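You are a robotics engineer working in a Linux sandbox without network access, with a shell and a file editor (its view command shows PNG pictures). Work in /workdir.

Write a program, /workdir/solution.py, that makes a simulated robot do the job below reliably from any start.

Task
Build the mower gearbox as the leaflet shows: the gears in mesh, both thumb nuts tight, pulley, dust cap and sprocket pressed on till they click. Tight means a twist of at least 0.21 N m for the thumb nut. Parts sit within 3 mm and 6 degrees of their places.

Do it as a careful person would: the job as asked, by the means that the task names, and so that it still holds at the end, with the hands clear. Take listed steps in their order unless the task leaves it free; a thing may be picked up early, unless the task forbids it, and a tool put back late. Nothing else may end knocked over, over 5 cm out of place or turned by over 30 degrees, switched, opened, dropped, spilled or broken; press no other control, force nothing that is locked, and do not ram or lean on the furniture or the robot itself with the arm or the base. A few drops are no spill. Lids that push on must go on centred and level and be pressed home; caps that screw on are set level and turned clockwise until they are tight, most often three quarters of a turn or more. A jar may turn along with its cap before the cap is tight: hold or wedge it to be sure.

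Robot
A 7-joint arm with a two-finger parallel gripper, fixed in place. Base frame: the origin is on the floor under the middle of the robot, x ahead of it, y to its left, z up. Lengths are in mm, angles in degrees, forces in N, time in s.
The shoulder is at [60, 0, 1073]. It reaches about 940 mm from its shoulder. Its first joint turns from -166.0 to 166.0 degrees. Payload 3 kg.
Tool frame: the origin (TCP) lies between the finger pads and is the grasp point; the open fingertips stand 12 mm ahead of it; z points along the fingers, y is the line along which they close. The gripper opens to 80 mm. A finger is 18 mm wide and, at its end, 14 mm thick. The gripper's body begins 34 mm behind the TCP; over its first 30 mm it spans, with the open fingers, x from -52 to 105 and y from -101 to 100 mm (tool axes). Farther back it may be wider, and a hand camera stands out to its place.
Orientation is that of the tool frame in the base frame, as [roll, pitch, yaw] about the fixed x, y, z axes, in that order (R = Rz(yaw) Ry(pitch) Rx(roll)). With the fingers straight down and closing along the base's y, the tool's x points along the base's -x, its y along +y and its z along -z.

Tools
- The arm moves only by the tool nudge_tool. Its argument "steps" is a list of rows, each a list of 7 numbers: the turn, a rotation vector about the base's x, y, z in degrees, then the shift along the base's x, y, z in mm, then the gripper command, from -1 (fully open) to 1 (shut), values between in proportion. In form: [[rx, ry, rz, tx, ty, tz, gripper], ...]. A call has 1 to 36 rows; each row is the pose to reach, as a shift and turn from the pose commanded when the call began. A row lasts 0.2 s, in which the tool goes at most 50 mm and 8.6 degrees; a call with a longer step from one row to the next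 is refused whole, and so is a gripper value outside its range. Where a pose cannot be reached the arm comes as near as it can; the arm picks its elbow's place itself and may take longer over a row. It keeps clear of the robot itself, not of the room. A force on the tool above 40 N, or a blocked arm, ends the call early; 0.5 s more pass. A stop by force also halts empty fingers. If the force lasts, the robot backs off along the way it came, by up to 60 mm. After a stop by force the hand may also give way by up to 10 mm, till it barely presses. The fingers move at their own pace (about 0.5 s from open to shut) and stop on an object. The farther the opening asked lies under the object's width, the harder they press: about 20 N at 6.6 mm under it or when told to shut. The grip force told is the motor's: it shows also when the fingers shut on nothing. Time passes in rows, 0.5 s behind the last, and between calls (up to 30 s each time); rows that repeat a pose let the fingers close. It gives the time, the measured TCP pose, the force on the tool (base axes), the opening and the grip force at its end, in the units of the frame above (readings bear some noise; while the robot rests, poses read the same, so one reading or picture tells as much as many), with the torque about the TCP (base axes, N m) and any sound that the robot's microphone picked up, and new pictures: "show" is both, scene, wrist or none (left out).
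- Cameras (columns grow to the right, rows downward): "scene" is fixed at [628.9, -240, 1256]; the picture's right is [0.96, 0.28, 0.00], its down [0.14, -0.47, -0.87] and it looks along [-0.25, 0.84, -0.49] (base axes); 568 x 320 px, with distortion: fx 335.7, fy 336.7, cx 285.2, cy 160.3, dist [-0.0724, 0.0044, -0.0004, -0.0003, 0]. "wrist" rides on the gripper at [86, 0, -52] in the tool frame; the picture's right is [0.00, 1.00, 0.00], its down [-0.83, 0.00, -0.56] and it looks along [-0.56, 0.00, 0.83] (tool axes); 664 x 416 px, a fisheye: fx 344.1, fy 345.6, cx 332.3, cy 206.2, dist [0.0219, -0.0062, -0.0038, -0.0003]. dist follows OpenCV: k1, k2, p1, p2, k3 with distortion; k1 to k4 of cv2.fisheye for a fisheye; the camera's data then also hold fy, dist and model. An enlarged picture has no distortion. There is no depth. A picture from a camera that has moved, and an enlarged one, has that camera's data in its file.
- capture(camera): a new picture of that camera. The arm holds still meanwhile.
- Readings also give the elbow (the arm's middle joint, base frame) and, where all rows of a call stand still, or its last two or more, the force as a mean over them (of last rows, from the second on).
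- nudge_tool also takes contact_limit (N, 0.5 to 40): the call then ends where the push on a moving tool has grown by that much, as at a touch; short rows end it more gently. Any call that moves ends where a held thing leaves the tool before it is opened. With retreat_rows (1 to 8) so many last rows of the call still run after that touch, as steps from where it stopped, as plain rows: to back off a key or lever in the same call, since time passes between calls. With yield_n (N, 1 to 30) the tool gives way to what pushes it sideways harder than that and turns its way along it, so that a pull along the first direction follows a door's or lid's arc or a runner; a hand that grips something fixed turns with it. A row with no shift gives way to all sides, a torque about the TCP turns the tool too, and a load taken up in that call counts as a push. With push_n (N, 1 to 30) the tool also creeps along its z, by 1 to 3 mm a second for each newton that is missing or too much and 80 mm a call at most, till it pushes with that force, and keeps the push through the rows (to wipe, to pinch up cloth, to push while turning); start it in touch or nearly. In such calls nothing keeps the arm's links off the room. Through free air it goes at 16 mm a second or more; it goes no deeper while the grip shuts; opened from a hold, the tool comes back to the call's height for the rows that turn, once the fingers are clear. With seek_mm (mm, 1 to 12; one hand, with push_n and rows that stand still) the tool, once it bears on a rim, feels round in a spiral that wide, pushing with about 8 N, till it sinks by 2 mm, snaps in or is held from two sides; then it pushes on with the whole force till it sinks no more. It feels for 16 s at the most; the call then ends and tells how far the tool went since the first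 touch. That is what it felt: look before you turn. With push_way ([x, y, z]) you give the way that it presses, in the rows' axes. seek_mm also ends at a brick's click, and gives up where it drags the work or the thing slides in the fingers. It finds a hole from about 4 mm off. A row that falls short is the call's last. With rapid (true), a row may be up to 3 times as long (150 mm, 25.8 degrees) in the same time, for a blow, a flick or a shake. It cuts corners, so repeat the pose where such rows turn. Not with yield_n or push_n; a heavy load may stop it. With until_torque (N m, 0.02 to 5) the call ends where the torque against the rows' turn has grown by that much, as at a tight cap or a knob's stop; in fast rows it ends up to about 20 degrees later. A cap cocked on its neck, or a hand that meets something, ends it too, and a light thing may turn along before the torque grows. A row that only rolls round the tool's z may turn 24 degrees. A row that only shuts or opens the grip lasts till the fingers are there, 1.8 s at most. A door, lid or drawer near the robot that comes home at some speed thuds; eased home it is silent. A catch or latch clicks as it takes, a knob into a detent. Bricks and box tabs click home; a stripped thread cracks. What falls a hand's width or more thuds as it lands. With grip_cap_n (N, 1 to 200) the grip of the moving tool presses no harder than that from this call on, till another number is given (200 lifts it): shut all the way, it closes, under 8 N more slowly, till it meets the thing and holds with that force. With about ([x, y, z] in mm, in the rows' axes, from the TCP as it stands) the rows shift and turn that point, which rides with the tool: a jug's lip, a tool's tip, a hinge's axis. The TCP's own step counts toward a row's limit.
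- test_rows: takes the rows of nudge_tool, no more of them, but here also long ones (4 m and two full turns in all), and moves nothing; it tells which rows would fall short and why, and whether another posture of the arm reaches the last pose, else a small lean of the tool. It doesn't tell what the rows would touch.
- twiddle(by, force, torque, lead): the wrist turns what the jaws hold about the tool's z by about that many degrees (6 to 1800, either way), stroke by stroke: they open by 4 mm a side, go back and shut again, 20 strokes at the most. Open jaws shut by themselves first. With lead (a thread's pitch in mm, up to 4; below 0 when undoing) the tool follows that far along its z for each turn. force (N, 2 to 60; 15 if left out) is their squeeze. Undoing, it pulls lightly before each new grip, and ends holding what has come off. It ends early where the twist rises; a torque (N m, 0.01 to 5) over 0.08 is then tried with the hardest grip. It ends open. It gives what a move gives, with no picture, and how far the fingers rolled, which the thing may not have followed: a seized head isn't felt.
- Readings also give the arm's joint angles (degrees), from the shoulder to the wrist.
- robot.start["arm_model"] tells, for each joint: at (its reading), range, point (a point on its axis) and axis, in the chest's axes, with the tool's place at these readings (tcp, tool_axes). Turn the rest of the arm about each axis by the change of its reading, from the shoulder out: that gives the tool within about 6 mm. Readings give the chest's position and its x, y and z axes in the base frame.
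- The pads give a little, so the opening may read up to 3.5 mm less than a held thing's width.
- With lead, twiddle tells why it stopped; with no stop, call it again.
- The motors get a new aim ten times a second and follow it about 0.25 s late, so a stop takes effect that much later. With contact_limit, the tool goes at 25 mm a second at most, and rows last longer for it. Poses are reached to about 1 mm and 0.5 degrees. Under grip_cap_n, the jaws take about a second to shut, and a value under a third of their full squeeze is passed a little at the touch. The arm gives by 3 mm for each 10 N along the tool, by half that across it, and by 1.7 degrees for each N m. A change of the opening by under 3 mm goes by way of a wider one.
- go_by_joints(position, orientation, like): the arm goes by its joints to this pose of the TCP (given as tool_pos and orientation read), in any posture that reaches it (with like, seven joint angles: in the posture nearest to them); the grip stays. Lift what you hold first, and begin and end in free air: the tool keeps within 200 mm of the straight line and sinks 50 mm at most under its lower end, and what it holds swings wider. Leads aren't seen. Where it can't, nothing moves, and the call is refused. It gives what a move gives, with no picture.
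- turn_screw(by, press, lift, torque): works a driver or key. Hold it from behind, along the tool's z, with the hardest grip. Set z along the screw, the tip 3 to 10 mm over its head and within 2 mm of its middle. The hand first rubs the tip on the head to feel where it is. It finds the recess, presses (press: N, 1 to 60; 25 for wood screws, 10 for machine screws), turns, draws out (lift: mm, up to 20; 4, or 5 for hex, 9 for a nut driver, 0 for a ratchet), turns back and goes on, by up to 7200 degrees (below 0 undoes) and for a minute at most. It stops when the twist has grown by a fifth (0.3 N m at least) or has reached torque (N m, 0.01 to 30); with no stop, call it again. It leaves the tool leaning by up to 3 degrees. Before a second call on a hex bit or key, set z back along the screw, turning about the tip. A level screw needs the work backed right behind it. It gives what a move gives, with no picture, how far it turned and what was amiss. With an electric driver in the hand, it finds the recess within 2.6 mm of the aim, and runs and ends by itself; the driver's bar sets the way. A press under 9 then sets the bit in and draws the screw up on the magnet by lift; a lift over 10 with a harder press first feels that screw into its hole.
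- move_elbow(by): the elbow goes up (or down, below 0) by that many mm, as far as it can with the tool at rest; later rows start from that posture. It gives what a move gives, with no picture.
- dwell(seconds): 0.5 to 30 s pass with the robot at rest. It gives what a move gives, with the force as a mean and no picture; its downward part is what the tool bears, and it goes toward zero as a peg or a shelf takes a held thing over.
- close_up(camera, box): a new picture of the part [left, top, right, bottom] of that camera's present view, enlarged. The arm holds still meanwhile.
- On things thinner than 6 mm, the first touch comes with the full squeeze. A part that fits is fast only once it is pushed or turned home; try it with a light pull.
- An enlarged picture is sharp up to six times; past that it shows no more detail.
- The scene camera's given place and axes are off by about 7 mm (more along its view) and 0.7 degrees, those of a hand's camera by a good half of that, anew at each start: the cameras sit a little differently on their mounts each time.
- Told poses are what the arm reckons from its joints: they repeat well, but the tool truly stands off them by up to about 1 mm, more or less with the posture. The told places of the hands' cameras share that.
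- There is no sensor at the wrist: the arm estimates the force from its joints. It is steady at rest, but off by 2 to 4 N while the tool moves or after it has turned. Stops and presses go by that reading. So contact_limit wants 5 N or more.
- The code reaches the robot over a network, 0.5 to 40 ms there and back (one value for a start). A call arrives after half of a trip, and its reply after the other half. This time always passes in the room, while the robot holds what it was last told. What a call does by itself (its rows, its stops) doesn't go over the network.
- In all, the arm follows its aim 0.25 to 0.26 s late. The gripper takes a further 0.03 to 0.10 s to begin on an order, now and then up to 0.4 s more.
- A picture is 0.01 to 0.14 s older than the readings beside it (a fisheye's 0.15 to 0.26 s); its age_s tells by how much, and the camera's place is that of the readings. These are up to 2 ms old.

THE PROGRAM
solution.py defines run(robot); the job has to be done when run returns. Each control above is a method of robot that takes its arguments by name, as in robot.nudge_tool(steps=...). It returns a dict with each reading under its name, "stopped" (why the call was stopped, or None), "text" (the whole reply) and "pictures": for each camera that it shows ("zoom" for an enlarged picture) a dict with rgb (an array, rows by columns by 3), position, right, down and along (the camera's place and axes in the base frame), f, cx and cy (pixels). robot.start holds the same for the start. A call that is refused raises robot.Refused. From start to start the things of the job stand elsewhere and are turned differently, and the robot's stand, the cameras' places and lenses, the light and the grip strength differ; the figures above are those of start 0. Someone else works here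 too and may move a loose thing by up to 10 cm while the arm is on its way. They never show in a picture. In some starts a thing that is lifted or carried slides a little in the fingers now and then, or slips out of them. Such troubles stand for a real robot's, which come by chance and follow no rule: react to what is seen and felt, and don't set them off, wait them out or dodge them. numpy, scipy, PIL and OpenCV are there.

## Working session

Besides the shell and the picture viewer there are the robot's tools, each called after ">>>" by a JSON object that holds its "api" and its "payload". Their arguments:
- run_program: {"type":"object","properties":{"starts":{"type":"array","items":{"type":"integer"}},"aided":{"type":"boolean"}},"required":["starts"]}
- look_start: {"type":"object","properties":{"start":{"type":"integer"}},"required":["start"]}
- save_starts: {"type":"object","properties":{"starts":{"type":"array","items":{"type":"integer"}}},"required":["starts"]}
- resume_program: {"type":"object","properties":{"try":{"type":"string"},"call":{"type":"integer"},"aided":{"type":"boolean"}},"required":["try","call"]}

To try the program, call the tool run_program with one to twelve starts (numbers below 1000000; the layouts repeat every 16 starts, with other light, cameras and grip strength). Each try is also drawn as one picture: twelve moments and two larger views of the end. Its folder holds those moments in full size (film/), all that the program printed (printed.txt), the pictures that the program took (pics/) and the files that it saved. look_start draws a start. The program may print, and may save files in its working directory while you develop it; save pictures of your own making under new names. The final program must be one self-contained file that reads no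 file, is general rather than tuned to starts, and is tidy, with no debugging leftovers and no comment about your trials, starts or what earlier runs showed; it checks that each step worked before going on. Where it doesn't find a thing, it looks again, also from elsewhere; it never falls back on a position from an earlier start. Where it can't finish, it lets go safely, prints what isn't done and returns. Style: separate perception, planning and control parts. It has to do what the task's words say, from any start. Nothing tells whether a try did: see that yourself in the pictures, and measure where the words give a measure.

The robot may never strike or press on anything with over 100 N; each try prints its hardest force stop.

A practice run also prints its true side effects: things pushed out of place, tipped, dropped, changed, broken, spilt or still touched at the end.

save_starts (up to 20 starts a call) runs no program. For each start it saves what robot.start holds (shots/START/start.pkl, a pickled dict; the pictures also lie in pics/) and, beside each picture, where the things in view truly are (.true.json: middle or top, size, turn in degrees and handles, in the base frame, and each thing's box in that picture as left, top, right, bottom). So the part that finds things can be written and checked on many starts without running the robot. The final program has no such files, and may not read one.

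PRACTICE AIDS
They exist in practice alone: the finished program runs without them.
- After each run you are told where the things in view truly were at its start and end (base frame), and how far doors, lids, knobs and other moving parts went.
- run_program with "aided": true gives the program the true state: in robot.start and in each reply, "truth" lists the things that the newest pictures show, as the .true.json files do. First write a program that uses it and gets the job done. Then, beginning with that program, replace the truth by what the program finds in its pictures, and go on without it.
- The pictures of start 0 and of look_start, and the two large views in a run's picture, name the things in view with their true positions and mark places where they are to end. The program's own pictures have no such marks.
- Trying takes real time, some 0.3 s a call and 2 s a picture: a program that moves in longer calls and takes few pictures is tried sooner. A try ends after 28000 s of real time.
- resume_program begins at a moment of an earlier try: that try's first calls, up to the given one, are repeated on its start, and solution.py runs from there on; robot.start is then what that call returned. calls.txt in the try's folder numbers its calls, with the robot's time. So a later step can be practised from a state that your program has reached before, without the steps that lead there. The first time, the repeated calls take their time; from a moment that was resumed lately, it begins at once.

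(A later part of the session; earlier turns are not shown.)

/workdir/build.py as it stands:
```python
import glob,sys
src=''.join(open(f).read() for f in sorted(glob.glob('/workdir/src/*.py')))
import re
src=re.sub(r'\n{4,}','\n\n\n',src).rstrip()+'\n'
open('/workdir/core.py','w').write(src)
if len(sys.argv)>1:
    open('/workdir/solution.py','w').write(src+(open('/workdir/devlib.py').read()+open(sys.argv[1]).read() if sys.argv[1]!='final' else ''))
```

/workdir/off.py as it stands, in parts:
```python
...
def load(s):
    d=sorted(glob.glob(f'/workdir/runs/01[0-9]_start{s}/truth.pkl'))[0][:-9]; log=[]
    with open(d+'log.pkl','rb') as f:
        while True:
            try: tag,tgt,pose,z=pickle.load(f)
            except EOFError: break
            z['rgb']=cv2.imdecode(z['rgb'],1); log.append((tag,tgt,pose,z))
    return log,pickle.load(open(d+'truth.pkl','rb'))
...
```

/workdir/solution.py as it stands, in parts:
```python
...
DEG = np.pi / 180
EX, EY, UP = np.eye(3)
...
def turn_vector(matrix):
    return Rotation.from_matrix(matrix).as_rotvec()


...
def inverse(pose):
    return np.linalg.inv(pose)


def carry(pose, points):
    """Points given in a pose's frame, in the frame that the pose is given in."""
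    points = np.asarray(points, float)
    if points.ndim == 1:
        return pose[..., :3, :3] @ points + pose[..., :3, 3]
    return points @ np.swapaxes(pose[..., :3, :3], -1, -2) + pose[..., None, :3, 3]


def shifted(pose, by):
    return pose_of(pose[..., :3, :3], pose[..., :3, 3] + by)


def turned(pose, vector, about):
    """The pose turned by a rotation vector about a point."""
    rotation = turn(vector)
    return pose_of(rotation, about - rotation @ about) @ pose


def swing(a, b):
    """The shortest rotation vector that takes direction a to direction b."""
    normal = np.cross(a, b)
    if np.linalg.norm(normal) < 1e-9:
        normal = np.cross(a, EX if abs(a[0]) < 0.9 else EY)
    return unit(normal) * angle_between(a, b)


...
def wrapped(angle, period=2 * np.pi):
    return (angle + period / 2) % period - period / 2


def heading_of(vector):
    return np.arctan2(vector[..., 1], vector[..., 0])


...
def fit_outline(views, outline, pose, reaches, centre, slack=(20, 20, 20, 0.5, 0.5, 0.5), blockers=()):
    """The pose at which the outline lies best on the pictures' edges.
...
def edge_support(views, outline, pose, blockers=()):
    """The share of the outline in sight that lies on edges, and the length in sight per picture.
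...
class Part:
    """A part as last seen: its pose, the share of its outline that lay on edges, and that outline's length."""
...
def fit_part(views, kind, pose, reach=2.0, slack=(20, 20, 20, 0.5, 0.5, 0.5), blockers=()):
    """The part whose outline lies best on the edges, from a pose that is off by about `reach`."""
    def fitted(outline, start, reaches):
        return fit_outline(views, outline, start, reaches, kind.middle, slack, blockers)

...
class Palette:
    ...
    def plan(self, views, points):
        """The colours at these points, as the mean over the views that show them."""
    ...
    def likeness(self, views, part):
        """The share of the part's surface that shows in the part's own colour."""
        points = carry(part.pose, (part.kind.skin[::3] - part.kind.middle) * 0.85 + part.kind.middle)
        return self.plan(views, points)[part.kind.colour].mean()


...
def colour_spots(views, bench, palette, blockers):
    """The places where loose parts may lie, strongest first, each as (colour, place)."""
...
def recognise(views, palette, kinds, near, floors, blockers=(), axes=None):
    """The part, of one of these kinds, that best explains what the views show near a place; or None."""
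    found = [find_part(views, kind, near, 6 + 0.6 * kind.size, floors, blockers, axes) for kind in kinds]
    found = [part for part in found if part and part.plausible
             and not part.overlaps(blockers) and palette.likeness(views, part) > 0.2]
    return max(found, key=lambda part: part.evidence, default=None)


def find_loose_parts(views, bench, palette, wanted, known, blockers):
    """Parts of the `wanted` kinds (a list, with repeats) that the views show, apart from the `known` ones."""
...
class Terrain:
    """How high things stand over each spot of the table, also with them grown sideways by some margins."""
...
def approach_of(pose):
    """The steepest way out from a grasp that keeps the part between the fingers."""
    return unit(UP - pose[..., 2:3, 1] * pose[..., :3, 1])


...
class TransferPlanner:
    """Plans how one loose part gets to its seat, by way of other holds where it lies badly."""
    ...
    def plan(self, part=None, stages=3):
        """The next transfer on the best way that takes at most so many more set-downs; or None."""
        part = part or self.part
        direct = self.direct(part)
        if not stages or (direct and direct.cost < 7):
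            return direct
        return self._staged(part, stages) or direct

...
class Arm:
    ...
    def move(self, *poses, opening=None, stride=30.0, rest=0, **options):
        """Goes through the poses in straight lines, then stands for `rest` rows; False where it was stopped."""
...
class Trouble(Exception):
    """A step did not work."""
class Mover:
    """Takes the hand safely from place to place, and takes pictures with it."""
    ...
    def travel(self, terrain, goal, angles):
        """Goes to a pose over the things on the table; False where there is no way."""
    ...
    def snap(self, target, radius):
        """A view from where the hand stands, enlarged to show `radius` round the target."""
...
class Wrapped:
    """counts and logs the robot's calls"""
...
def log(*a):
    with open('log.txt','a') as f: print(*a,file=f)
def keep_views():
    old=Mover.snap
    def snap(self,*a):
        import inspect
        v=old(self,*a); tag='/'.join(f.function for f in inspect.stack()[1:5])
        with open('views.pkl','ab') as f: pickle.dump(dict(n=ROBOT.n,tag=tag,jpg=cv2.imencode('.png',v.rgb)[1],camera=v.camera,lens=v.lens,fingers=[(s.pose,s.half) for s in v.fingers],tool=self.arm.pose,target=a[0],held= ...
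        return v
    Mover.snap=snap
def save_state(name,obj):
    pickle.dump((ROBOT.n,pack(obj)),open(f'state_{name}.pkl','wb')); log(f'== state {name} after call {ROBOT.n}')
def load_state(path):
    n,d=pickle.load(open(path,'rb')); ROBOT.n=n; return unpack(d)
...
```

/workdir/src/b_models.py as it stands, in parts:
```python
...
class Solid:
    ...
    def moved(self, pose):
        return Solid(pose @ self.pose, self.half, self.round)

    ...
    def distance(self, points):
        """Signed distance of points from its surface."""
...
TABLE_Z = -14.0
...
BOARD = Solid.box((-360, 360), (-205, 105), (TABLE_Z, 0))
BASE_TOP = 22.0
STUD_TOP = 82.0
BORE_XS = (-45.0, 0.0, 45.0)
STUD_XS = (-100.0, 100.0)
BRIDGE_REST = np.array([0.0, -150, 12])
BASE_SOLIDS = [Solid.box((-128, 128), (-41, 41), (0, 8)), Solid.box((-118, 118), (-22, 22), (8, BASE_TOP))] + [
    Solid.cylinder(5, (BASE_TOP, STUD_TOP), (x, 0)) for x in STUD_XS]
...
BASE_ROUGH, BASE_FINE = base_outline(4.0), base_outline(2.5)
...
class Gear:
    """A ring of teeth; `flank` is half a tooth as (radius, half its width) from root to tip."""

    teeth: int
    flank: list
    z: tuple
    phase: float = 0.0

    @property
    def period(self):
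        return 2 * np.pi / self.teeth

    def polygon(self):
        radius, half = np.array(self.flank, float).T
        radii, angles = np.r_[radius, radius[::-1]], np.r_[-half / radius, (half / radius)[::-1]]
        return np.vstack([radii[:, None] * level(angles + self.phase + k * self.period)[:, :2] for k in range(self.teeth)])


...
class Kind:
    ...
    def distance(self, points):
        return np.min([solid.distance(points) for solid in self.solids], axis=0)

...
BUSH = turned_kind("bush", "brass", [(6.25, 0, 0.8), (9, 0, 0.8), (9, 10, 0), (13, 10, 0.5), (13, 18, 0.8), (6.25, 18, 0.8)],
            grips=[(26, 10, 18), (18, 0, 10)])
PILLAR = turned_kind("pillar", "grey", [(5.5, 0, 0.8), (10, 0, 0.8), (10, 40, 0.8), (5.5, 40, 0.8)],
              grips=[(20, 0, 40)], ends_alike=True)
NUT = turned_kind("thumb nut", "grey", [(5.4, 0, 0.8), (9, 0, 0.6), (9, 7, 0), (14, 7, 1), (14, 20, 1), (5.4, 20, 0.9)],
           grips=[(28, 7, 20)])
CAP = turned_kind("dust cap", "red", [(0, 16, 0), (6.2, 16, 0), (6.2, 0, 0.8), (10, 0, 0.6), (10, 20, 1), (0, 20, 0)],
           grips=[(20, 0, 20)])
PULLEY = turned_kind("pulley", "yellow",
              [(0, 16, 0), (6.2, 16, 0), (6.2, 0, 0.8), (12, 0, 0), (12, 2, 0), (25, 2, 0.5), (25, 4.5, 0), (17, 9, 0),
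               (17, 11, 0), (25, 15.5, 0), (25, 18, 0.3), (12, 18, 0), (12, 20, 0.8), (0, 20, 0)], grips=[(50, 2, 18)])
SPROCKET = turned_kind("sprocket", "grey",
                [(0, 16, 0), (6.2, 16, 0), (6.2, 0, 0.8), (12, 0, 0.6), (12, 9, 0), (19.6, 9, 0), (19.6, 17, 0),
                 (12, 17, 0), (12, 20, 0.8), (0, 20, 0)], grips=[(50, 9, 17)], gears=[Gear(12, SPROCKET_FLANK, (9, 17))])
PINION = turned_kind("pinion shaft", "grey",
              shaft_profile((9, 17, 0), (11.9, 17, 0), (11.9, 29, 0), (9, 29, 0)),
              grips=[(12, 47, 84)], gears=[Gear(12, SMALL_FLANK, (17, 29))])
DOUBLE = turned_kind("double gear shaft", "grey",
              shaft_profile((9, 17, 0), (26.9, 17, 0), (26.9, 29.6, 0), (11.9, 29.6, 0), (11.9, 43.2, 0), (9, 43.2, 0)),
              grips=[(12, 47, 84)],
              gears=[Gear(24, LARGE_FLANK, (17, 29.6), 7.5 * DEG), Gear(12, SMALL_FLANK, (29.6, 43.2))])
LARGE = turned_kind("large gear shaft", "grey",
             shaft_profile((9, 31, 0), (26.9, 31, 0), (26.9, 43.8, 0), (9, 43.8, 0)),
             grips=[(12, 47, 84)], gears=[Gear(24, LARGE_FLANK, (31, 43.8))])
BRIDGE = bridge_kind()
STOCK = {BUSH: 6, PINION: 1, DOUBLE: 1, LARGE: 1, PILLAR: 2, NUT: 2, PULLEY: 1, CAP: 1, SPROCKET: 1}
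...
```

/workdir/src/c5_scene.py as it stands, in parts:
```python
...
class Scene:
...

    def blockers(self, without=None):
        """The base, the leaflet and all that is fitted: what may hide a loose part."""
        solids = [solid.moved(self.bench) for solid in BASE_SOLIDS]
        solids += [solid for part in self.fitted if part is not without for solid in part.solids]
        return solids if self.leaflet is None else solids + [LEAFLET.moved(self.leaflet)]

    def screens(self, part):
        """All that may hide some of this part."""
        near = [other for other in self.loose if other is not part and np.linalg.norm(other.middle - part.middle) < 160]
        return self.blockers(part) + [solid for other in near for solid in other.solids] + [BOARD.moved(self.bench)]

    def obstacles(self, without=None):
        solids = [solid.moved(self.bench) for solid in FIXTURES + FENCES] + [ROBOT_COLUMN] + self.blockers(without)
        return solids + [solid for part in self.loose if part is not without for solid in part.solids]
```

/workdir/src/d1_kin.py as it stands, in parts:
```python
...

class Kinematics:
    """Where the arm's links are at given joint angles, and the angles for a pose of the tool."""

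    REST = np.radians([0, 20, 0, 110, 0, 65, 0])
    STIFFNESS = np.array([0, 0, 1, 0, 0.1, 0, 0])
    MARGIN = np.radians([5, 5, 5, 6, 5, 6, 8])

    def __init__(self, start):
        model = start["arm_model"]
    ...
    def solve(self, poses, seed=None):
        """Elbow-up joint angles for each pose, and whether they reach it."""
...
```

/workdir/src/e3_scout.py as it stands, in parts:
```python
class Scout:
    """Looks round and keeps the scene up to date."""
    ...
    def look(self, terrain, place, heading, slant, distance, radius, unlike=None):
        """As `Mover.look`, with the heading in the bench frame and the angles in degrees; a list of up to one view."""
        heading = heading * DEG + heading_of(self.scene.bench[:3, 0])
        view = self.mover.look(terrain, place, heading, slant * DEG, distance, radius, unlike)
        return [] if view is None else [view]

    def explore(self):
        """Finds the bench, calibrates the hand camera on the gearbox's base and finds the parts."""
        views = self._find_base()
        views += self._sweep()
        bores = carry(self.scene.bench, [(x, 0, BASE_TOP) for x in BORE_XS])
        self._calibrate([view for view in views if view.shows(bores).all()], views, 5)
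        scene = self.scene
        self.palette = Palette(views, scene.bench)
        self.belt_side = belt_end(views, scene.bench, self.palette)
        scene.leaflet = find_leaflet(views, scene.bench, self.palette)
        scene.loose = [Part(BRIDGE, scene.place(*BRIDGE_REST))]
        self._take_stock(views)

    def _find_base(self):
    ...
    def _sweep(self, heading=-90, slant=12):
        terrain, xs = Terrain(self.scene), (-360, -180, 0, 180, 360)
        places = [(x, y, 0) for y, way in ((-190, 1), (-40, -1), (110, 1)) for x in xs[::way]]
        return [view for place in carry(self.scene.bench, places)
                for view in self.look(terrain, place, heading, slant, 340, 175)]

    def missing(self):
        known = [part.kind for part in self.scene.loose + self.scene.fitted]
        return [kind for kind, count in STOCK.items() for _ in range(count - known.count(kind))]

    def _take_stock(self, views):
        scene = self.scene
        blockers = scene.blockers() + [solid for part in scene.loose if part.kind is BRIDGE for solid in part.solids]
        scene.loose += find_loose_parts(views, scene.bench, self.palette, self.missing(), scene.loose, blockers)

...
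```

View /workdir/v/a.png

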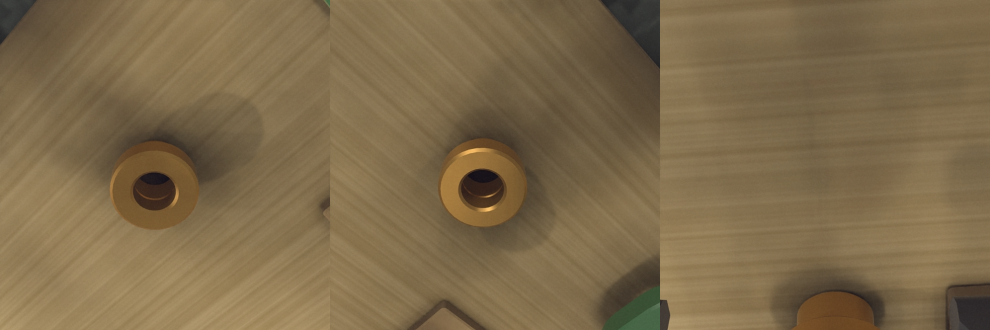

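```bash
cd /workdir && python3 - <<'EOF'
p='/workdir/src/e3_scout.py'; s=open(p).read()
a=s.index('    def _take_stock')
s=s[:a]+'''    def search(self, kind, near=None):
        """Looks for what is missing, round a place and then all over, till no part of this kind is missing."""
        for heading in (-135, -45, 180):
            if near is not None and heading == -135:
                terrain = Terrain(self.scene)
                self._take_stock([view for side in (-160, -90, -20)
                                  for view in self.look(terrain, near, side, 18, 320, 170)], 3)
            if kind not in self.missing():
                return
            self._take_stock(self._sweep(heading, 22), 10)

    def _take_stock(self, views, close_looks):
        """Adds the missing parts that the views show, with a close look at doubtful ones and at unexplained colours."""
        scene = self.scene
        blockers = scene.blockers() + [solid for part in scene.loose if part.kind is BRIDGE for solid in part.solids]
        found = find_loose_parts(views, scene.bench, self.palette, self.missing(), scene.loose, blockers)
        scene.loose += found
        looked = [part.middle for part in found]
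        for part in found:
            if part.support < 0.66:
                self.locate(part)
        for colour, place in colour_spots(views, scene.bench, self.palette, blockers):
            kinds = [kind for kind in STOCK if kind.colour == colour and kind in self.missing()]
            fresh = all(np.linalg.norm((place - other)[:2]) > 18 for other in looked)
            if kinds and close_looks and fresh and all(part.distance(place) > 8 for part in scene.loose):
                close_looks -= 1
                looked.append(place)
                part = self._recognise(self.near_views(place, 75), kinds, place, scene.screens(place))
                scene.loose += [part] if part else []

    def _recognise(self, views, kinds, place, screens):
        return recognise(views, self.palette, kinds, place, self.scene.floors_at(place), screens) if views else None

    def near_views(self, place, radius):
        """Up to two near views of a place, from different sides."""
        terrain = Terrain(self.scene)
        views = self.look(terrain, place, -135, 26, 130 + radius, radius)
        return views + self.look(terrain, place, -45, 26, 130 + radius, radius, views[0].eye if views else None)

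    def locate(self, part):
        """Looks closely at a loose part and notes what lies there; gives the views if it is such a part."""
        scene, kind = self.scene, part.kind
        screens = scene.screens(part.middle, part)
        views = self.near_views(part.middle, kind.size + 35)
        scene.loose.remove(part)
        seen = fit_part(views, kind, part.pose, 2.5, blockers=screens) if views else None
        if seen and seen.support < 0.7 and kind.round:
            kinds = [other for other in STOCK if other.colour == kind.colour and other in self.missing()]
            rivals = [self._recognise(views, kinds, part.middle, screens)]
            rivals += [seen] if seen.plausible and self.palette.likeness(views, seen) > 0.2 else []
            seen = max(filter(None, rivals), key=lambda rival: rival.evidence, default=None)
        if not seen or not seen.plausible:
            return []
        part.kind, part.pose, part.support, part.length = seen.kind, seen.pose, seen.support, seen.length
        scene.loose.append(part)
        return views if part.kind is kind else []
'''
s=s.replace("self._take_stock(views)\n","self._take_stock(views, 8)\n")
open(p,'w').write(s)
p='/workdir/src/c5_scene.py'; s=open(p).read()
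a=s.index('    @property\n    def floors'); b=s.index('    def blockers')
s=s[:a]+'''    def floors_at(self, place):
        """The heights at which the lowest point of a loose part may lie near a place."""
        on_base = BASE_SOLIDS[0].distance(carry(inverse(self.bench), place) * (1, 1, 0)) < 10
        return self.bench[2, 3] + (np.arange(0, BASE_TOP + 3, 2.0) if on_base else np.arange(TABLE_Z - 2, 9, 2.0))

'''+s[b:]
a=s.index('    def screens'); b=s.index('    def obstacles')
s=s[:a]+'''    def screens(self, place, without=None):
        """All that may hide something at this place."""
        near = [part for part in self.loose if part is not without and np.linalg.norm(part.middle - place) < 160]
        return self.blockers(without) + [solid for part in near for solid in part.solids] + [BOARD.moved(self.bench)]

'''+s[b:]
open(p,'w').write(s)
EOF
cat > src/d0_order.py <<'EOF'

# =============================================================================
# Planning
# =============================================================================

@dataclass(eq=False)
class Seat:
    """Where a part belongs: its foot's x and z in the bench frame, and the z at which it first meets its mate."""

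    kind: Kind
    x: float
    z: float
    entry: float

    def __str__(self):
        return f"{self.kind.name} at {self.x:+.0f} mm along the base"


def leaflet_order(belt_side):
    """The seats in the order of the leaflet's steps."""
    bores = [belt_side * x for x in BORE_XS[::-1]]
    return [*(Seat(BUSH, x, 12, BASE_TOP) for x in bores),
            *(Seat(kind, x, 15, 30) for kind, x in zip((PINION, DOUBLE, LARGE), bores)),
            *(Seat(PILLAR, x, BASE_TOP, STUD_TOP) for x in STUD_XS),
            Seat(BRIDGE, 0, 62, SHAFT_TOP),
            *(Seat(BUSH, x, 62, SHAFT_TOP) for x in bores),
            *(Seat(NUT, x, 72, STUD_TOP) for x in STUD_XS),
            *(Seat(kind, x, 83, SHAFT_TOP) for kind, x in zip((PULLEY, CAP, SPROCKET), bores))]


def meshing_turn(part, neighbours):
    """The least turn about the vertical that puts an upright shaft's teeth between those of its neighbour."""
    for other in neighbours:
        if abs(np.linalg.norm((other.pose - part.pose)[:2, 3]) - BORE_XS[2]) < 8:
            for own, mate in itertools.product(part.kind.gears, other.kind.gears):
                if abs(own.z[0] - mate.z[0]) < 5:
                    toward = heading_of((part.pose - other.pose)[:3, 3])
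                    lead = wrapped(heading_of(other.pose[:3, 0]) + mate.phase - toward, mate.period)
                    wanted = toward + np.pi - lead * mate.teeth / own.teeth + own.period / 2
                    return wrapped(wanted - own.phase - heading_of(part.pose[:3, 0]), own.period)
    return 0.0


def stood_on(tool, held, foot):
    """The pose nearest to `tool` in which the held part stands upright with its foot at a place."""
    part = tool @ held.pose
    return shifted(turned(tool, swing(part[:3, 2], UP), part[:3, 3]), foot - part[:3, 3])
EOF
python3 - <<'EOF'
p='/workdir/src/d1_kin.py'; s=open(p).read()
s='\n\n'+s[s.index('class Kinematics'):]
open(p,'w').write(s)
p='/workdir/src/b_models.py'; s=open(p).read()
s=s.replace("STUD_TOP = 82.0\n","STUD_TOP = 82.0\nSHAFT_TOP = 99.0\n")
open(p,'w').write(s)
EOF
cat > src/e4_handler.py <<'EOF'


class Handler:
    """Takes parts, carries them and lets them go."""

    TOUCH = 9.0
    PAD_GIVE = 1.3

    def __init__(self, mover, scene):
        self.mover, self.arm, self.scene = mover, mover.arm, scene

    def go(self, pose, angles):
        """Travels to a pose, in the posture nearest to these joint angles."""
        angles, reached = self.mover.kinematics.solve(pose[None], angles)
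        arrived = reached[0] and self.mover.travel(Terrain(self.scene), pose, angles[0])
        self.check_hold()
        if not arrived:
            raise Trouble("the arm found no way")

    def check_hold(self):
        if self.mover.held and self.arm.width < 6:
            raise Trouble("the part slipped out of the fingers")

    def rise(self, height):
        self.arm.move(shifted(self.arm.aim, height * approach_of(self.arm.aim)), stride=15)

    def take(self, part, transfer, views):
        """Grips a loose part, after a last look at it from over the grasp, and lifts it."""
        arm, pick, kind = self.arm, transfer.pick, part.kind
        height = max(carry(part.pose, kind.skin)[:, 2].max() - pick.pose[2, 3], 0) + 35
        self.go(shifted(pick.pose, height * approach_of(pick.pose)), pick.angles)
        arm.move(opening=pick.opening, rest=2)
        view, screens = self.mover.snap(part.middle, kind.size + 12), self.scene.screens(part.middle, part)
        seen = fit_part([view], kind, part.pose, 1.5, (1, 1, 1, 0.01, 0.01, 0.05), screens)
        if seen.support < 0.6 * part.support or np.linalg.norm(seen.middle - part.middle) > 4:
            raise Trouble("the part is no longer where it was")
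        seen = fit_part([*views, view], kind, part.pose, 1.5, blockers=screens)
        goal = shifted(pick.pose, seen.middle - part.middle)
        if not arm.move(goal, stride=10, contact_limit=self.TOUCH) and np.linalg.norm((arm.pose - goal)[:3, 3]) > 3:
            raise Trouble("the fingers met something")
        arm.move(opening=0, rest=1)
        if abs(arm.width + self.PAD_GIVE - transfer.grasp.width) > 3.5:
            arm.move(opening=pick.opening, rest=1)
            raise Trouble("the fingers did not close on the part")
        self.scene.loose.remove(part)
        self.mover.held = Part(kind, inverse(transfer.grasp.pose))
        self.rise(height)
        self.check_hold()

    def look_at_held(self, view):
        """Notes how the part sits in the fingers."""
        held, tool = self.mover.held, self.arm.pose
        seen = fit_part([view], held.kind, tool @ held.pose, 2, (1.5, 1.5, 1.5, 0.05, 0.05, 0.5))
        log('held',carry(inverse(tool),seen.middle)-held.middle,tool[:3,:3].T@seen.axis-held.axis,round(seen.support,2),round(seen.length))
        held.pose = inverse(tool) @ seen.pose

    def let_go(self, opening, height):
        self.arm.move(opening=opening, rest=1)
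        self.mover.held = None
        self.rise(height)

    def set_down(self, place, resting):
        """Lowers the held part onto a free spot till it touches, and lets it go."""
        self.go(shifted(place.pose, 30 * UP), place.angles)
        self.arm.move(shifted(place.pose, 8 * UP))
        self.arm.move(shifted(place.pose, -8 * UP), stride=2.5, contact_limit=6)
        self.check_hold()
        self.arm.move(shifted(self.arm.pose, 0.8 * UP))
        self.scene.loose.append(resting)
        self.let_go(place.opening, resting.kind.height + 25)
EOF
cat > src/e5_fitter.py <<'EOF'


class Fitter:
    """Puts the part in the hand on its seat."""

    def __init__(self, handler):
        self.handler, self.mover, self.arm, self.scene = handler, handler.mover, handler.arm, handler.scene

    def fit(self, seat, place):
        goal = self._line_up(seat, place)
        self._insert(seat, goal, place)

    def _line_up(self, seat, place):
        """Holds the part over its seat, looks at both, and gives the tool's pose with the part seated."""
        arm, scene, kind = self.arm, self.scene, seat.kind
        self.handler.go(shifted(place.pose, UP * (seat.entry - seat.z + 16)), place.angles)
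        held = self.mover.held
        view = self.mover.snap(carry(arm.pose @ held.pose, UP * kind.height / 4), 200 if kind is BRIDGE else kind.size + 40)
        self.handler.look_at_held(view)
        foot = scene.place(seat.x, 0, seat.z)[:3, 3]
        b = fit_outline([view], BASE_FINE, scene.bench, (2, 1.5, 1, 0.7), np.array([seat.x,0,22]), (2, 2, 0.01, 1e-4, 1e-4, 0.003), scene.blockers()[4:]+Part(kind,arm.pose@held.pose).solids)
        log('base',carry(inverse(scene.bench)@b,[seat.x,0,0])-[seat.x,0,0],edge_support([view],BASE_FINE,b,scene.blockers()[4:]))
        goal = stood_on(arm.pose, held, foot)
        if kind is BRIDGE:
            return turned(goal, UP * wrapped(heading_of(scene.bench[:3, 0]) - heading_of((goal @ held.pose)[:3, 0]), np.pi), foot)
        return turned(goal, UP * meshing_turn(Part(kind, goal @ held.pose), scene.fitted), foot)

    def _insert(self, seat, goal, place):
        arm, kind = self.arm, seat.kind
        entry = STUD_TOP if kind is BRIDGE else seat.entry
        arm.move(shifted(goal, UP * (seat.entry - seat.z + 10)), shifted(goal, UP * (entry - seat.z + 3)), stride=5, rest=1)
        log('err',self.scene.bench[:3,:3].T@(arm.pose-arm.aim)[:3,3],turn_vector(arm.pose[:3,:3]@arm.aim[:3,:3].T)/DEG)
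        save_state(f'entry{len(self.scene.fitted)}',(BUILDER,goal,place))
        arm.move(rest=15, push_n=10, seek_mm=3, push_way=[0, 0, -1])
        log('depth',self.scene.bench[:3,:3].T@(arm.pose-goal)[:3,3])
        if (arm.pose - goal)[2, 3] > 3:
            raise Trouble("it did not go in")
        pose = goal @ self.mover.held.pose
        self.handler.let_go(place.opening, 40)
        view = self.mover.snap(carry(pose, kind.middle), 200 if kind is BRIDGE else kind.size + 25)
        seen = fit_part([view], kind, pose, 1.5, (1, 1, 1, 0.03, 0.03, 0.5), self.scene.blockers())
        log('seated',carry(inverse(self.scene.bench),seen.pose[:3,3])-(seat.x,0,seat.z),self.scene.bench[:3,:3].T@seen.axis,round(seen.support,2),round(seen.length))
        self.scene.fitted.append(seen)
EOF
cat > src/f_builder.py <<'EOF'


class Builder:
    """Works through the leaflet, and tries each step again till it has worked."""

    TRIES = 12

    def __init__(self, robot):
        self.mover = Mover(robot)
        self.scout = Scout(self.mover)
        self.handler = self.fitter = self.scene = None
        self.to_do = leaflet_order(-1)

    def prepare(self):
        self.scout.explore()
        self.scene, self.to_do = self.scout.scene, leaflet_order(self.scout.belt_side)
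        self.handler = Handler(self.mover, self.scene)
        self.fitter = Fitter(self.handler)

    def build(self):
        while self.to_do:
            self._fill(self.to_do[0])
            self.to_do.pop(0)

    def _fill(self, seat):
        for _ in range(self.TRIES):
            try:
                if self._advance(seat):
                    return
            except Trouble as trouble:
                log('TROUBLE',trouble)
                if self.mover.held:
                    raise
                self.handler.rise(30)
        raise Trouble(f"the {seat} could not be fitted")

    def _plan(self, part, seat):
        return TransferPlanner(self.mover.kinematics, self.scene, part, self.scene.place(seat.x, 0, seat.z))

    def _advance(self, seat):
        """Brings a part one transfer nearer to the seat; True once it is fitted."""
        parts = [part for part in self.scene.loose if part.kind is seat.kind]
        if not parts:
            self.scout.search(seat.kind)
            return False
        direct = [self._plan(part, seat).direct(part) for part in parts] if len(parts) > 1 else [None]
        part = parts[np.argmin([way.cost if way else 50 + part.tilt for way, part in zip(direct, parts)])]
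        place, views = part.middle, self.scout.locate(part)
        log('locate',part.kind.name,carry(inverse(self.scene.bench),part.middle).round(),part.middle-place,round(part.support,2),round(part.tilt/DEG),len(views))
        if not views:
            self.scout.search(seat.kind, place)
            return False
        transfer = self._plan(part, seat).plan()
        if transfer is None:
            raise Trouble("there is no way to take the part")
        self.handler.take(part, transfer, views)
        if transfer.resting:
            self.handler.set_down(transfer.place, transfer.resting)
            return False
        self.fitter.fit(seat, transfer.place)
        return True
EOF
cat > dev3.py <<'EOF'
def run(robot):
    global ROBOT,BUILDER
    ROBOT=robot=Wrapped(robot); keep_views()
    if RESUME:
        BUILDER=b=load_state(RESUME)
        if isinstance(b,tuple):
            m,sc=b; BUILDER=b=object.__new__(Builder); b.mover,b.scout=m,sc; sc.explore=lambda:0; b.prepare(); del sc.explore
    else:
        BUILDER=b=Builder(robot); b.prepare(); save_state('explored',b)
    robot.B=b.scene.bench
    try:
        while b.to_do and len(b.scene.fitted)<STOP:
            log('=====',b.to_do[0]); b._fill(b.to_do[0]); b.to_do.pop(0); save_state(f'done{len(b.scene.fitted)}',b)
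    except Trouble as t: print('TROUBLE',t)
    print('fitted',len(b.scene.fitted))
EOF
cat > mk.sh <<'EOF'
#!/bin/bash
# mk.sh devfile [run state] ; STOP env
cd /workdir; python3 build.py $1
R=None; if [ -n "$2" ]; then f=$(ls /workdir/runs/$2*/state_$3.pkl); R="'$f'"; python3 -c "import pickle;print('call',pickle.load(open('$f','rb'))[0])"; fi
echo "RESUME=$R; STOP=${STOP:-99}" >> solution.py; python3 -c "import solution"
EOF
chmod +x mk.sh; STOP=12 ./mk.sh dev3.py 014 explored
```

```text
call 65
```

>>> {"api": "resume_program", "payload": {"try": "runs/014_start0", "call": 65}}

```text
start 0: the program ran to its end; ended at 791 s after 408 calls; force stops 0; side effects: none; picture: runs/016_start0/film.png
truly, at the start (base frame, mm): flanged bush middle [188.0, 789.0, 763.0], turned 134.0 degrees; flanged bush middle [557.0, 660.0, 749.0], turned -42.0 degrees; flanged bush middle [272.0, 643.0, 763.0], turned 108.0 degrees; flanged bush middle [470.0, 339.0, 763.0], turned 36.0 degrees; flanged bush middle [578.0, 204.0, 763.0], turned 150.0 degrees; pinion shaft middle [179.0, 582.0, 796.0], turned -178.0 degrees; double gear shaft middle [398.0, 797.0, 782.0], turned 138.0 degrees; large gear shaft middle [209.0, 682.0, 796.0], turned -45.0 degrees; pillar middle [506.0, 644.0, 774.0], turned 102.0 degrees; pillar middle [738.0, 419.0, 774.0], turned -22.0 degrees; bridge plate middle [339.0, 467.0, 771.0], turned -45.0 degrees; thumb nut middle [552.0, 576.0, 764.0], turned -1.0 degrees; thumb nut middle [668.0, 493.0, 764.0], turned -77.0 degrees; belt pulley middle [344.0, 361.0, 756.0], turned 79.0 degrees; dust cap middle [221.0, 474.0, 750.0], turned -94.0 degrees; drive sprocket middle [452.0, 256.0, 752.0], turned 83.0 degrees
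truly, at the end (base frame, mm): flanged bush middle [414.0, 605.0, 825.0], turned 97.0 degrees; flanged bush middle [477.0, 540.0, 825.0], turned -155.0 degrees; flanged bush middle [446.0, 572.0, 825.0], turned -166.0 degrees; flanged bush middle [478.0, 540.0, 775.0], turned -146.0 degrees; flanged bush middle [414.0, 605.0, 775.0], turned -16.0 degrees; pinion shaft middle [414.0, 605.0, 810.0], turned 162.0 degrees; double gear shaft middle [445.0, 572.0, 810.0], turned 179.0 degrees; large gear shaft middle [478.0, 540.0, 810.0], turned -22.0 degrees; pillar middle [375.0, 644.0, 796.0], turned -19.0 degrees; pillar middle [516.0, 502.0, 796.0], turned -72.0 degrees; bridge plate middle [446.0, 572.0, 821.0], turned -45.0 degrees; thumb nut middle [551.0, 576.0, 764.0], turned -1.0 degrees; thumb nut middle [668.0, 493.0, 764.0], turned -77.0 degrees; belt pulley middle [343.0, 360.0, 756.0], turned 79.0 degrees; dust cap middle [221.0, 474.0, 750.0], turned -94.0 degrees; drive sprocket middle [452.0, 256.0, 752.0], turned 83.0 degrees
fitted 12
```

```bash
cd /workdir
grep -v -E "^#|== state" runs/016_start0/log.txt | cut -c1-150; grep push_n runs/016_start0/log.txt | cut -c1-420 | sed -n '1p;5p;9p;10p'
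```

```text
===== bush at -45 mm along the base
locate bush [ 182. -148.   10.] [-0.13  0.31 -0.05] 0.83 0 2
TROUBLE the part is no longer where it was
locate bush [ 182. -148.   10.] [0. 0. 0.] 0.83 0 0
locate bush [181. -92.  10.] [-0.16  0.22 -0.38] 0.82 0 2
held [-0.07  0.57  0.84] [ 0.01 -0.01  0.  ] 0.79 270
base [-0.52 -0.01  0.  ] (np.float64(0.7357864509185607), np.float64(435.83333333333337))
err [ 0.18 -0.05  0.1 ] [-0.02 -0.14  0.  ]
depth [ 1.31 -0.33 -0.3 ]
seated [ 1.   -0.32  0.82] [-0.01 -0.01  1.  ] 0.83 292
===== bush at -0 mm along the base
locate bush [ 354. -167.   10.] [-0.1   0.33 -0.14] 0.84 0 2
held [-1.67  1.05  0.58] [ 0.   -0.01  0.  ] 0.8 257
base [ 0.44 -0.13 -0.  ] (np.float64(0.779790451641322), np.float64(336.66666666666674))
err [-0.09 -0.51 -0.24] [ 0.19 -0.06  0.  ]
depth [-2.    2.67 -1.24]
seated [-0.26  1.28  0.84] [ 0. -0.  1.] 0.85 292
===== bush at +45 mm along the base
locate bush [-172.  -73.   10.] [-0.2   0.32  0.21] 0.79 0 2
held [-2.12  0.4  -0.54] [-0.01 -0.    0.  ] 0.79 268
base [0.01 0.44 0.  ] (np.float64(0.6943574043389539), np.float64(474.58333333333326))
err [ 0.53 -0.39  0.41] [ 0.06 -0.15 -0.  ]
depth [0.67 0.46 0.91]
seated [-0.34  0.73  0.53] [ 0. -0.  1.] 0.87 286
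===== pinion shaft at -45 mm along the base
locate pinion shaft [-195. -182.   44.] [-0.16 -0.    0.51] 0.73 0 2
held [ 1.52  1.27 -0.83] [0.01 0.01 0.  ] 0.68 368
base [0.42 0.19 0.  ] (np.float64(0.635726800207408), np.float64(352.91666666666663))
err [-0.46 -0.17 -0.2 ] [ 0.05  0.18 -0.01]
depth [ 1.8  -1.44 -0.2 ]
seated [1.11 0.35 1.14] [ 0.   -0.02  1.  ] 0.8 427
===== double gear shaft at -0 mm along the base
locate double gear shaft [-192.  125.   29.] [ 0.05  0.47 -0.19] 0.68 0 2
held [ 0.12  0.62 -1.05] [ 0.    0.01 -0.  ] 0.59 509
base [ 1.2  0.3 -0. ] (np.float64(0.4819917624693093), np.float64(268.75))
err [-0.21 -0.3  -0.51] [ 0.15 -0.02  0.27]
depth [ 2.61 -1.15 -0.21]
seated [ 2.31 -1.18  1.07] [-0.  0.  1.] 0.69 704
===== large gear shaft at +45 mm along the base
locate large gear shaft [-245.  -90.   43.] [0.02 0.24 0.15] 0.76 0 2
held [ 1.28  0.9  -1.  ] [-0. -0.  0.] 0.56 402
base [ 0.65  0.21 -0.  ] (np.float64(0.6852748975480679), np.float64(599.5833333333334))
err [-0.05 -0.28 -0.55] [-0.04  0.15 -0.33]
depth [ 3.77 -0.98  0.45]
seated [1.44 0.23 1.2 ] [-0. -0.  1.] 0.7 590
===== pillar at -100 mm along the base
locate pillar [-8. 93. 20.] [-0.09  0.34 -0.44] 0.78 0 2
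held [-0.2   0.81 -0.06] [0. 0. 0.] 0.73 190
base [0.16 0.76 0.  ] (np.float64(0.632424890265141), np.float64(316.6666666666667))
err [-0.02  0.17  0.31] [ 0.03 -0.32  0.  ]
depth [-0.65  1.09  0.31]
seated [-0.42  1.2   0.96] [ 0. -0.  1.] 0.84 247
===== pillar at +100 mm along the base
locate pillar [316.  98.  21.] [-0.4   0.27  0.38] 0.84 0 2
held [ 0.15  0.47 -0.4 ] [0. 0. 0.] 0.8 201
base [0.21 0.25 0.  ] (np.float64(0.5374638097621703), np.float64(269.16666666666663))
err [0.31 0.28 0.14] [ 0.05 -0.24  0.  ]
depth [ 0.31 -0.85  0.94]
seated [ 0.49 -0.87  0.66] [-0.  0.  1.] 0.86 217
===== bridge plate at +0 mm along the base
locate bridge plate [  -0. -150.   17.] [ 0.03  0.13 -0.31] 0.89 0 2
held [-0.33  0.17 -0.3 ] [ 0.   -0.01  0.  ] 0.79 361
base [-0.  0.  0.] (np.float64(0.12155433581157496), np.float64(277.91666666666663))
err [0.1  0.21 0.45] [ 0.19 -0.07  0.01]
depth [ 0.38 -0.35  0.05]
seated [ 0.14 -0.11  0.07] [-0.  0.  1.] 0.82 293
===== bush at -45 mm along the base
locate bush [-335.  -29.   10.] [ 0.    0.47 -0.42] 0.8 0 2
locate bush [ 209. -141.   10.] [-1.35 -0.03  1.3 ] 0.82 0 2
held [-1.4   0.94 -0.22] [ 0.01 -0.01  0.  ] 0.77 266
base [0.2  0.59 0.  ] (np.float64(0.6206856557901751), np.float64(152.91666666666666))
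err [-0.12 -0.07 -0.16] [0.15 0.1  0.  ]
depth [ 0.51 -1.42 -0.76]
seated [-1.06  0.59  0.86] [-0.  0.  1.] 0.84 207
===== bush at -0 mm along the base
locate bush [ 17. 141.  -4.] [-0.18  0.17 -0.05] 0.84 0 2
locate bush [ 209. -141.   10.] [-1.33  0.35  0.67] 0.79 0 2
held [-1.21  1.13  0.48] [-0.01 -0.    0.  ] 0.77 260
base [0.35 0.11 0.  ] (np.float64(0.6829732967490857), np.float64(150.83333333333331))
err [ 0.29 -0.07  0.17] [-0.3   0.19  0.  ]
depth [ 1.13 -1.48 -1.13]
seated [-0.13  0.22  0.41] [ 0.   -0.01  1.  ] 0.84 204
===== bush at +45 mm along the base
locate bush [-220.   54.   10.] [-0.19  0.73  0.02] 0.8 0 2
locate bush [ 208. -140.   10.] [-1.29  0.96  0.85] 0.82 0 2
held [-1.3   1.02  0.01] [-0.   -0.01  0.  ] 0.79 264
base [-0.03  0.31 -0.  ] (np.float64(0.6424617754161868), np.float64(294.16666666666663))
err [-0.31 -0.42  0.03] [ 0.1  -0.01 -0.  ]
depth [-0.03 -1.27  0.73]
seated [0.01 0.37 0.38] [ 0.   -0.01  1.  ] 0.84 224
#113 155s nudge_15 {'push_n': 10, 'seek_mm': 3, 'push_way': [0, 0, -1]} p=[-43.4  -0.7  36. ] F=[-2.4  2.5 -1.2] w=24.6 mean force: [0.66, 0.29, 5.24] | joints allow a turn about the tool's z of: [70.0, -300.0] | the tool went since the first touch: [0.1, -1.5, -0.4] | stopped in row 15: it sank and bears again, or is held from two sides; the commanded pose is now the measured one
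#217 371s nudge_15 {'push_n': 10, 'seek_mm': 3, 'push_way': [0, 0, -1]} p=[ 4.5 -1.5 78.9] F=[-1.5  2.1  3.3] w=11.7 mean force: [0.67, 0.12, 2.91] | joints allow a turn about the tool's z of: [220.0, -190.0] | the tool went since the first touch: [0.5, -2.5, -0.9]
#321 558s nudge_15 {'push_n': 10, 'seek_mm': 3, 'push_way': [0, 0, -1]} p=[ 0.7 -0.2 72.2] F=[ 0.6 -0.4 -2.8] w=40.0 mean force: [-0.97, -0.78, 3.9] | joints allow a turn about the tool's z of: [220.0, -150.0] | the tool went since the first touch: [-0.3, -0.7, 0.1] | stopped in row 15: it sank and bears again, or is held from two sides; the commanded pose is now the measured one
#370 643s nudge_15 {'push_n': 10, 'seek_mm': 3, 'push_way': [0, 0, -1]} p=[-43.1  -2.   84.5] F=[ 2.5 -3.4  8.6] w=24.8 mean force: [-0.08, -0.36, 6.87] | joints allow a turn about the tool's z of: [160.0, -210.0] | the tool went since the first touch: [-1.0, -1.9, -1.4]
```

View /workdir/runs/016_start0/film.png

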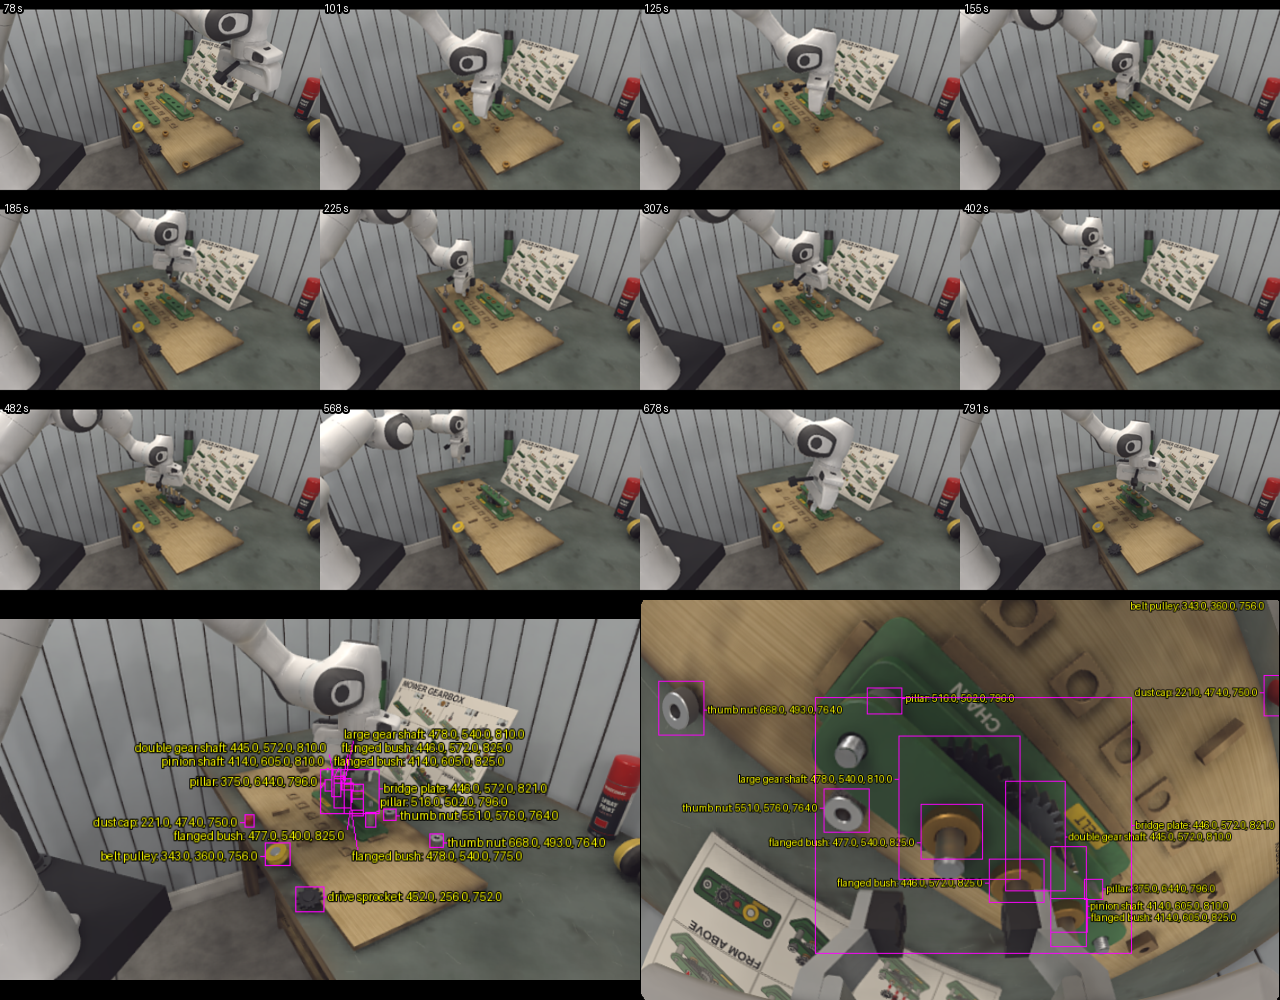

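```bash
cd /workdir && tail -1 runs/016_start0/calls.txt; grep "state done12" runs/016_start0/log.txt; python3 - <<'EOF'
p='/workdir/src/d0_order.py'; s=open(p).read()
s=s.replace("Seat(kind, x, 15, 30)","Seat(kind, x, 14, 30)")
open(p,'w').write(s)
p='/workdir/src/b_models.py'; s=open(p).read()
s=s.replace("SHAFT_TOP = 99.0","SHAFT_TOP = 98.0")
open(p,'w').write(s)
p='/workdir/src/e5_fitter.py'; s=open(p).read()
a=s.index("        arm.move(rest=15, push_n=10"); b=s.index("        pose = goal @")
s=s[:a]+'''        arm.move(rest=int((entry - seat.z) / 3) + 7, push_n=8, push_way=[0, 0, -1])
        log('depth',self.scene.bench[:3,:3].T@(arm.pose-goal)[:3,3])
        if kind is NUT:
            if (arm.pose - goal)[2, 3] > 9:
                arm.move(rest=15, push_n=10, seek_mm=3, push_way=[0, 0, -1])
            log('depth',self.scene.bench[:3,:3].T@(arm.pose-goal)[:3,3])
            for k in range(3):
                arm.reading=arm.robot.twiddle(by=720,force=15,torque=0.3,lead=1.5); arm.aim=arm.pose; arm.opening=arm.width
                log('depth',self.scene.bench[:3,:3].T@(arm.pose-goal)[:3,3])
                view = self.mover.snap(carry(arm.pose@self.mover.held.pose, kind.middle), 40)
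                seen = fit_part([view], kind, arm.pose@self.mover.held.pose, 2.5, (1, 1, 3, 0.03, 0.03, 0.5), self.scene.blockers())
                log('nut',carry(inverse(self.scene.bench),seen.pose[:3,3])-(seat.x,0,seat.z),self.scene.bench[:3,:3].T@seen.axis,round(seen.support,2))
        elif kind in (PULLEY,CAP,SPROCKET):
            for f in (10,20,30):
                arm.move(rest=15, push_n=f, push_way=[0, 0, -1], **(dict(seek_mm=3) if f==10 else {}))
                log('depth',self.scene.bench[:3,:3].T@(arm.pose-goal)[:3,3])
'''+s[b:]
open(p,'w').write(s)
EOF
./mk.sh dev3.py 016 done12
```

```text
473 791.3 s close_up
== state done12 after call 473
call 473
```

>>> {"api": "resume_program", "payload": {"try": "runs/016_start0", "call": 473}}

```text
start 0: the program ran to its end; ended at 1336 s after 162 calls; force stops 0; side effects: none; picture: runs/017_start0/film.png
truly, at the start (base frame, mm): flanged bush middle [188.0, 789.0, 763.0], turned 134.0 degrees; flanged bush middle [557.0, 660.0, 749.0], turned -42.0 degrees; flanged bush middle [272.0, 643.0, 763.0], turned 108.0 degrees; flanged bush middle [470.0, 339.0, 763.0], turned 36.0 degrees; flanged bush middle [578.0, 204.0, 763.0], turned 150.0 degrees; pinion shaft middle [179.0, 582.0, 796.0], turned -178.0 degrees; double gear shaft middle [398.0, 797.0, 782.0], turned 138.0 degrees; large gear shaft middle [209.0, 682.0, 796.0], turned -45.0 degrees; pillar middle [506.0, 644.0, 774.0], turned 102.0 degrees; pillar middle [738.0, 419.0, 774.0], turned -22.0 degrees; bridge plate middle [339.0, 467.0, 771.0], turned -45.0 degrees; thumb nut middle [552.0, 576.0, 764.0], turned -1.0 degrees; thumb nut middle [668.0, 493.0, 764.0], turned -77.0 degrees; belt pulley middle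 [344.0, 361.0, 756.0], turned 79.0 degrees; dust cap middle [221.0, 474.0, 750.0], turned -94.0 degrees; drive sprocket middle [452.0, 256.0, 752.0], turned 83.0 degrees
truly, at the end (base frame, mm): flanged bush middle [477.0, 541.0, 825.0], turned -154.0 degrees; flanged bush middle [446.0, 573.0, 825.0], turned -165.0 degrees; flanged bush middle [477.0, 541.0, 775.0], turned -146.0 degrees; flanged bush middle [414.0, 606.0, 775.0], turned -19.0 degrees; pinion shaft middle [415.0, 606.0, 810.0], turned 157.0 degrees; double gear shaft middle [446.0, 573.0, 810.0], turned -179.0 degrees; large gear shaft middle [477.0, 541.0, 810.0], turned -24.0 degrees; pillar middle [375.0, 645.0, 796.0], turned -19.0 degrees; pillar middle [516.0, 503.0, 796.0], turned -72.0 degrees; bridge plate middle [446.0, 573.0, 821.0], turned -45.0 degrees; thumb nut middle [516.0, 502.0, 836.0], turned -13.0 degrees; thumb nut middle [375.0, 644.0, 836.0], turned 85.0 degrees; belt pulley middle [415.0, 606.0, 846.0], turned 111.0 degrees; dust cap middle [446.0, 573.0, 846.0], turned -40.0 degrees; drive sprocket middle [477.0, 541.0, 846.0], turned -165.0 degrees; gearbox base middle [446.0, 573.0, 794.0], turned -45.0 degrees
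fitted 17
```

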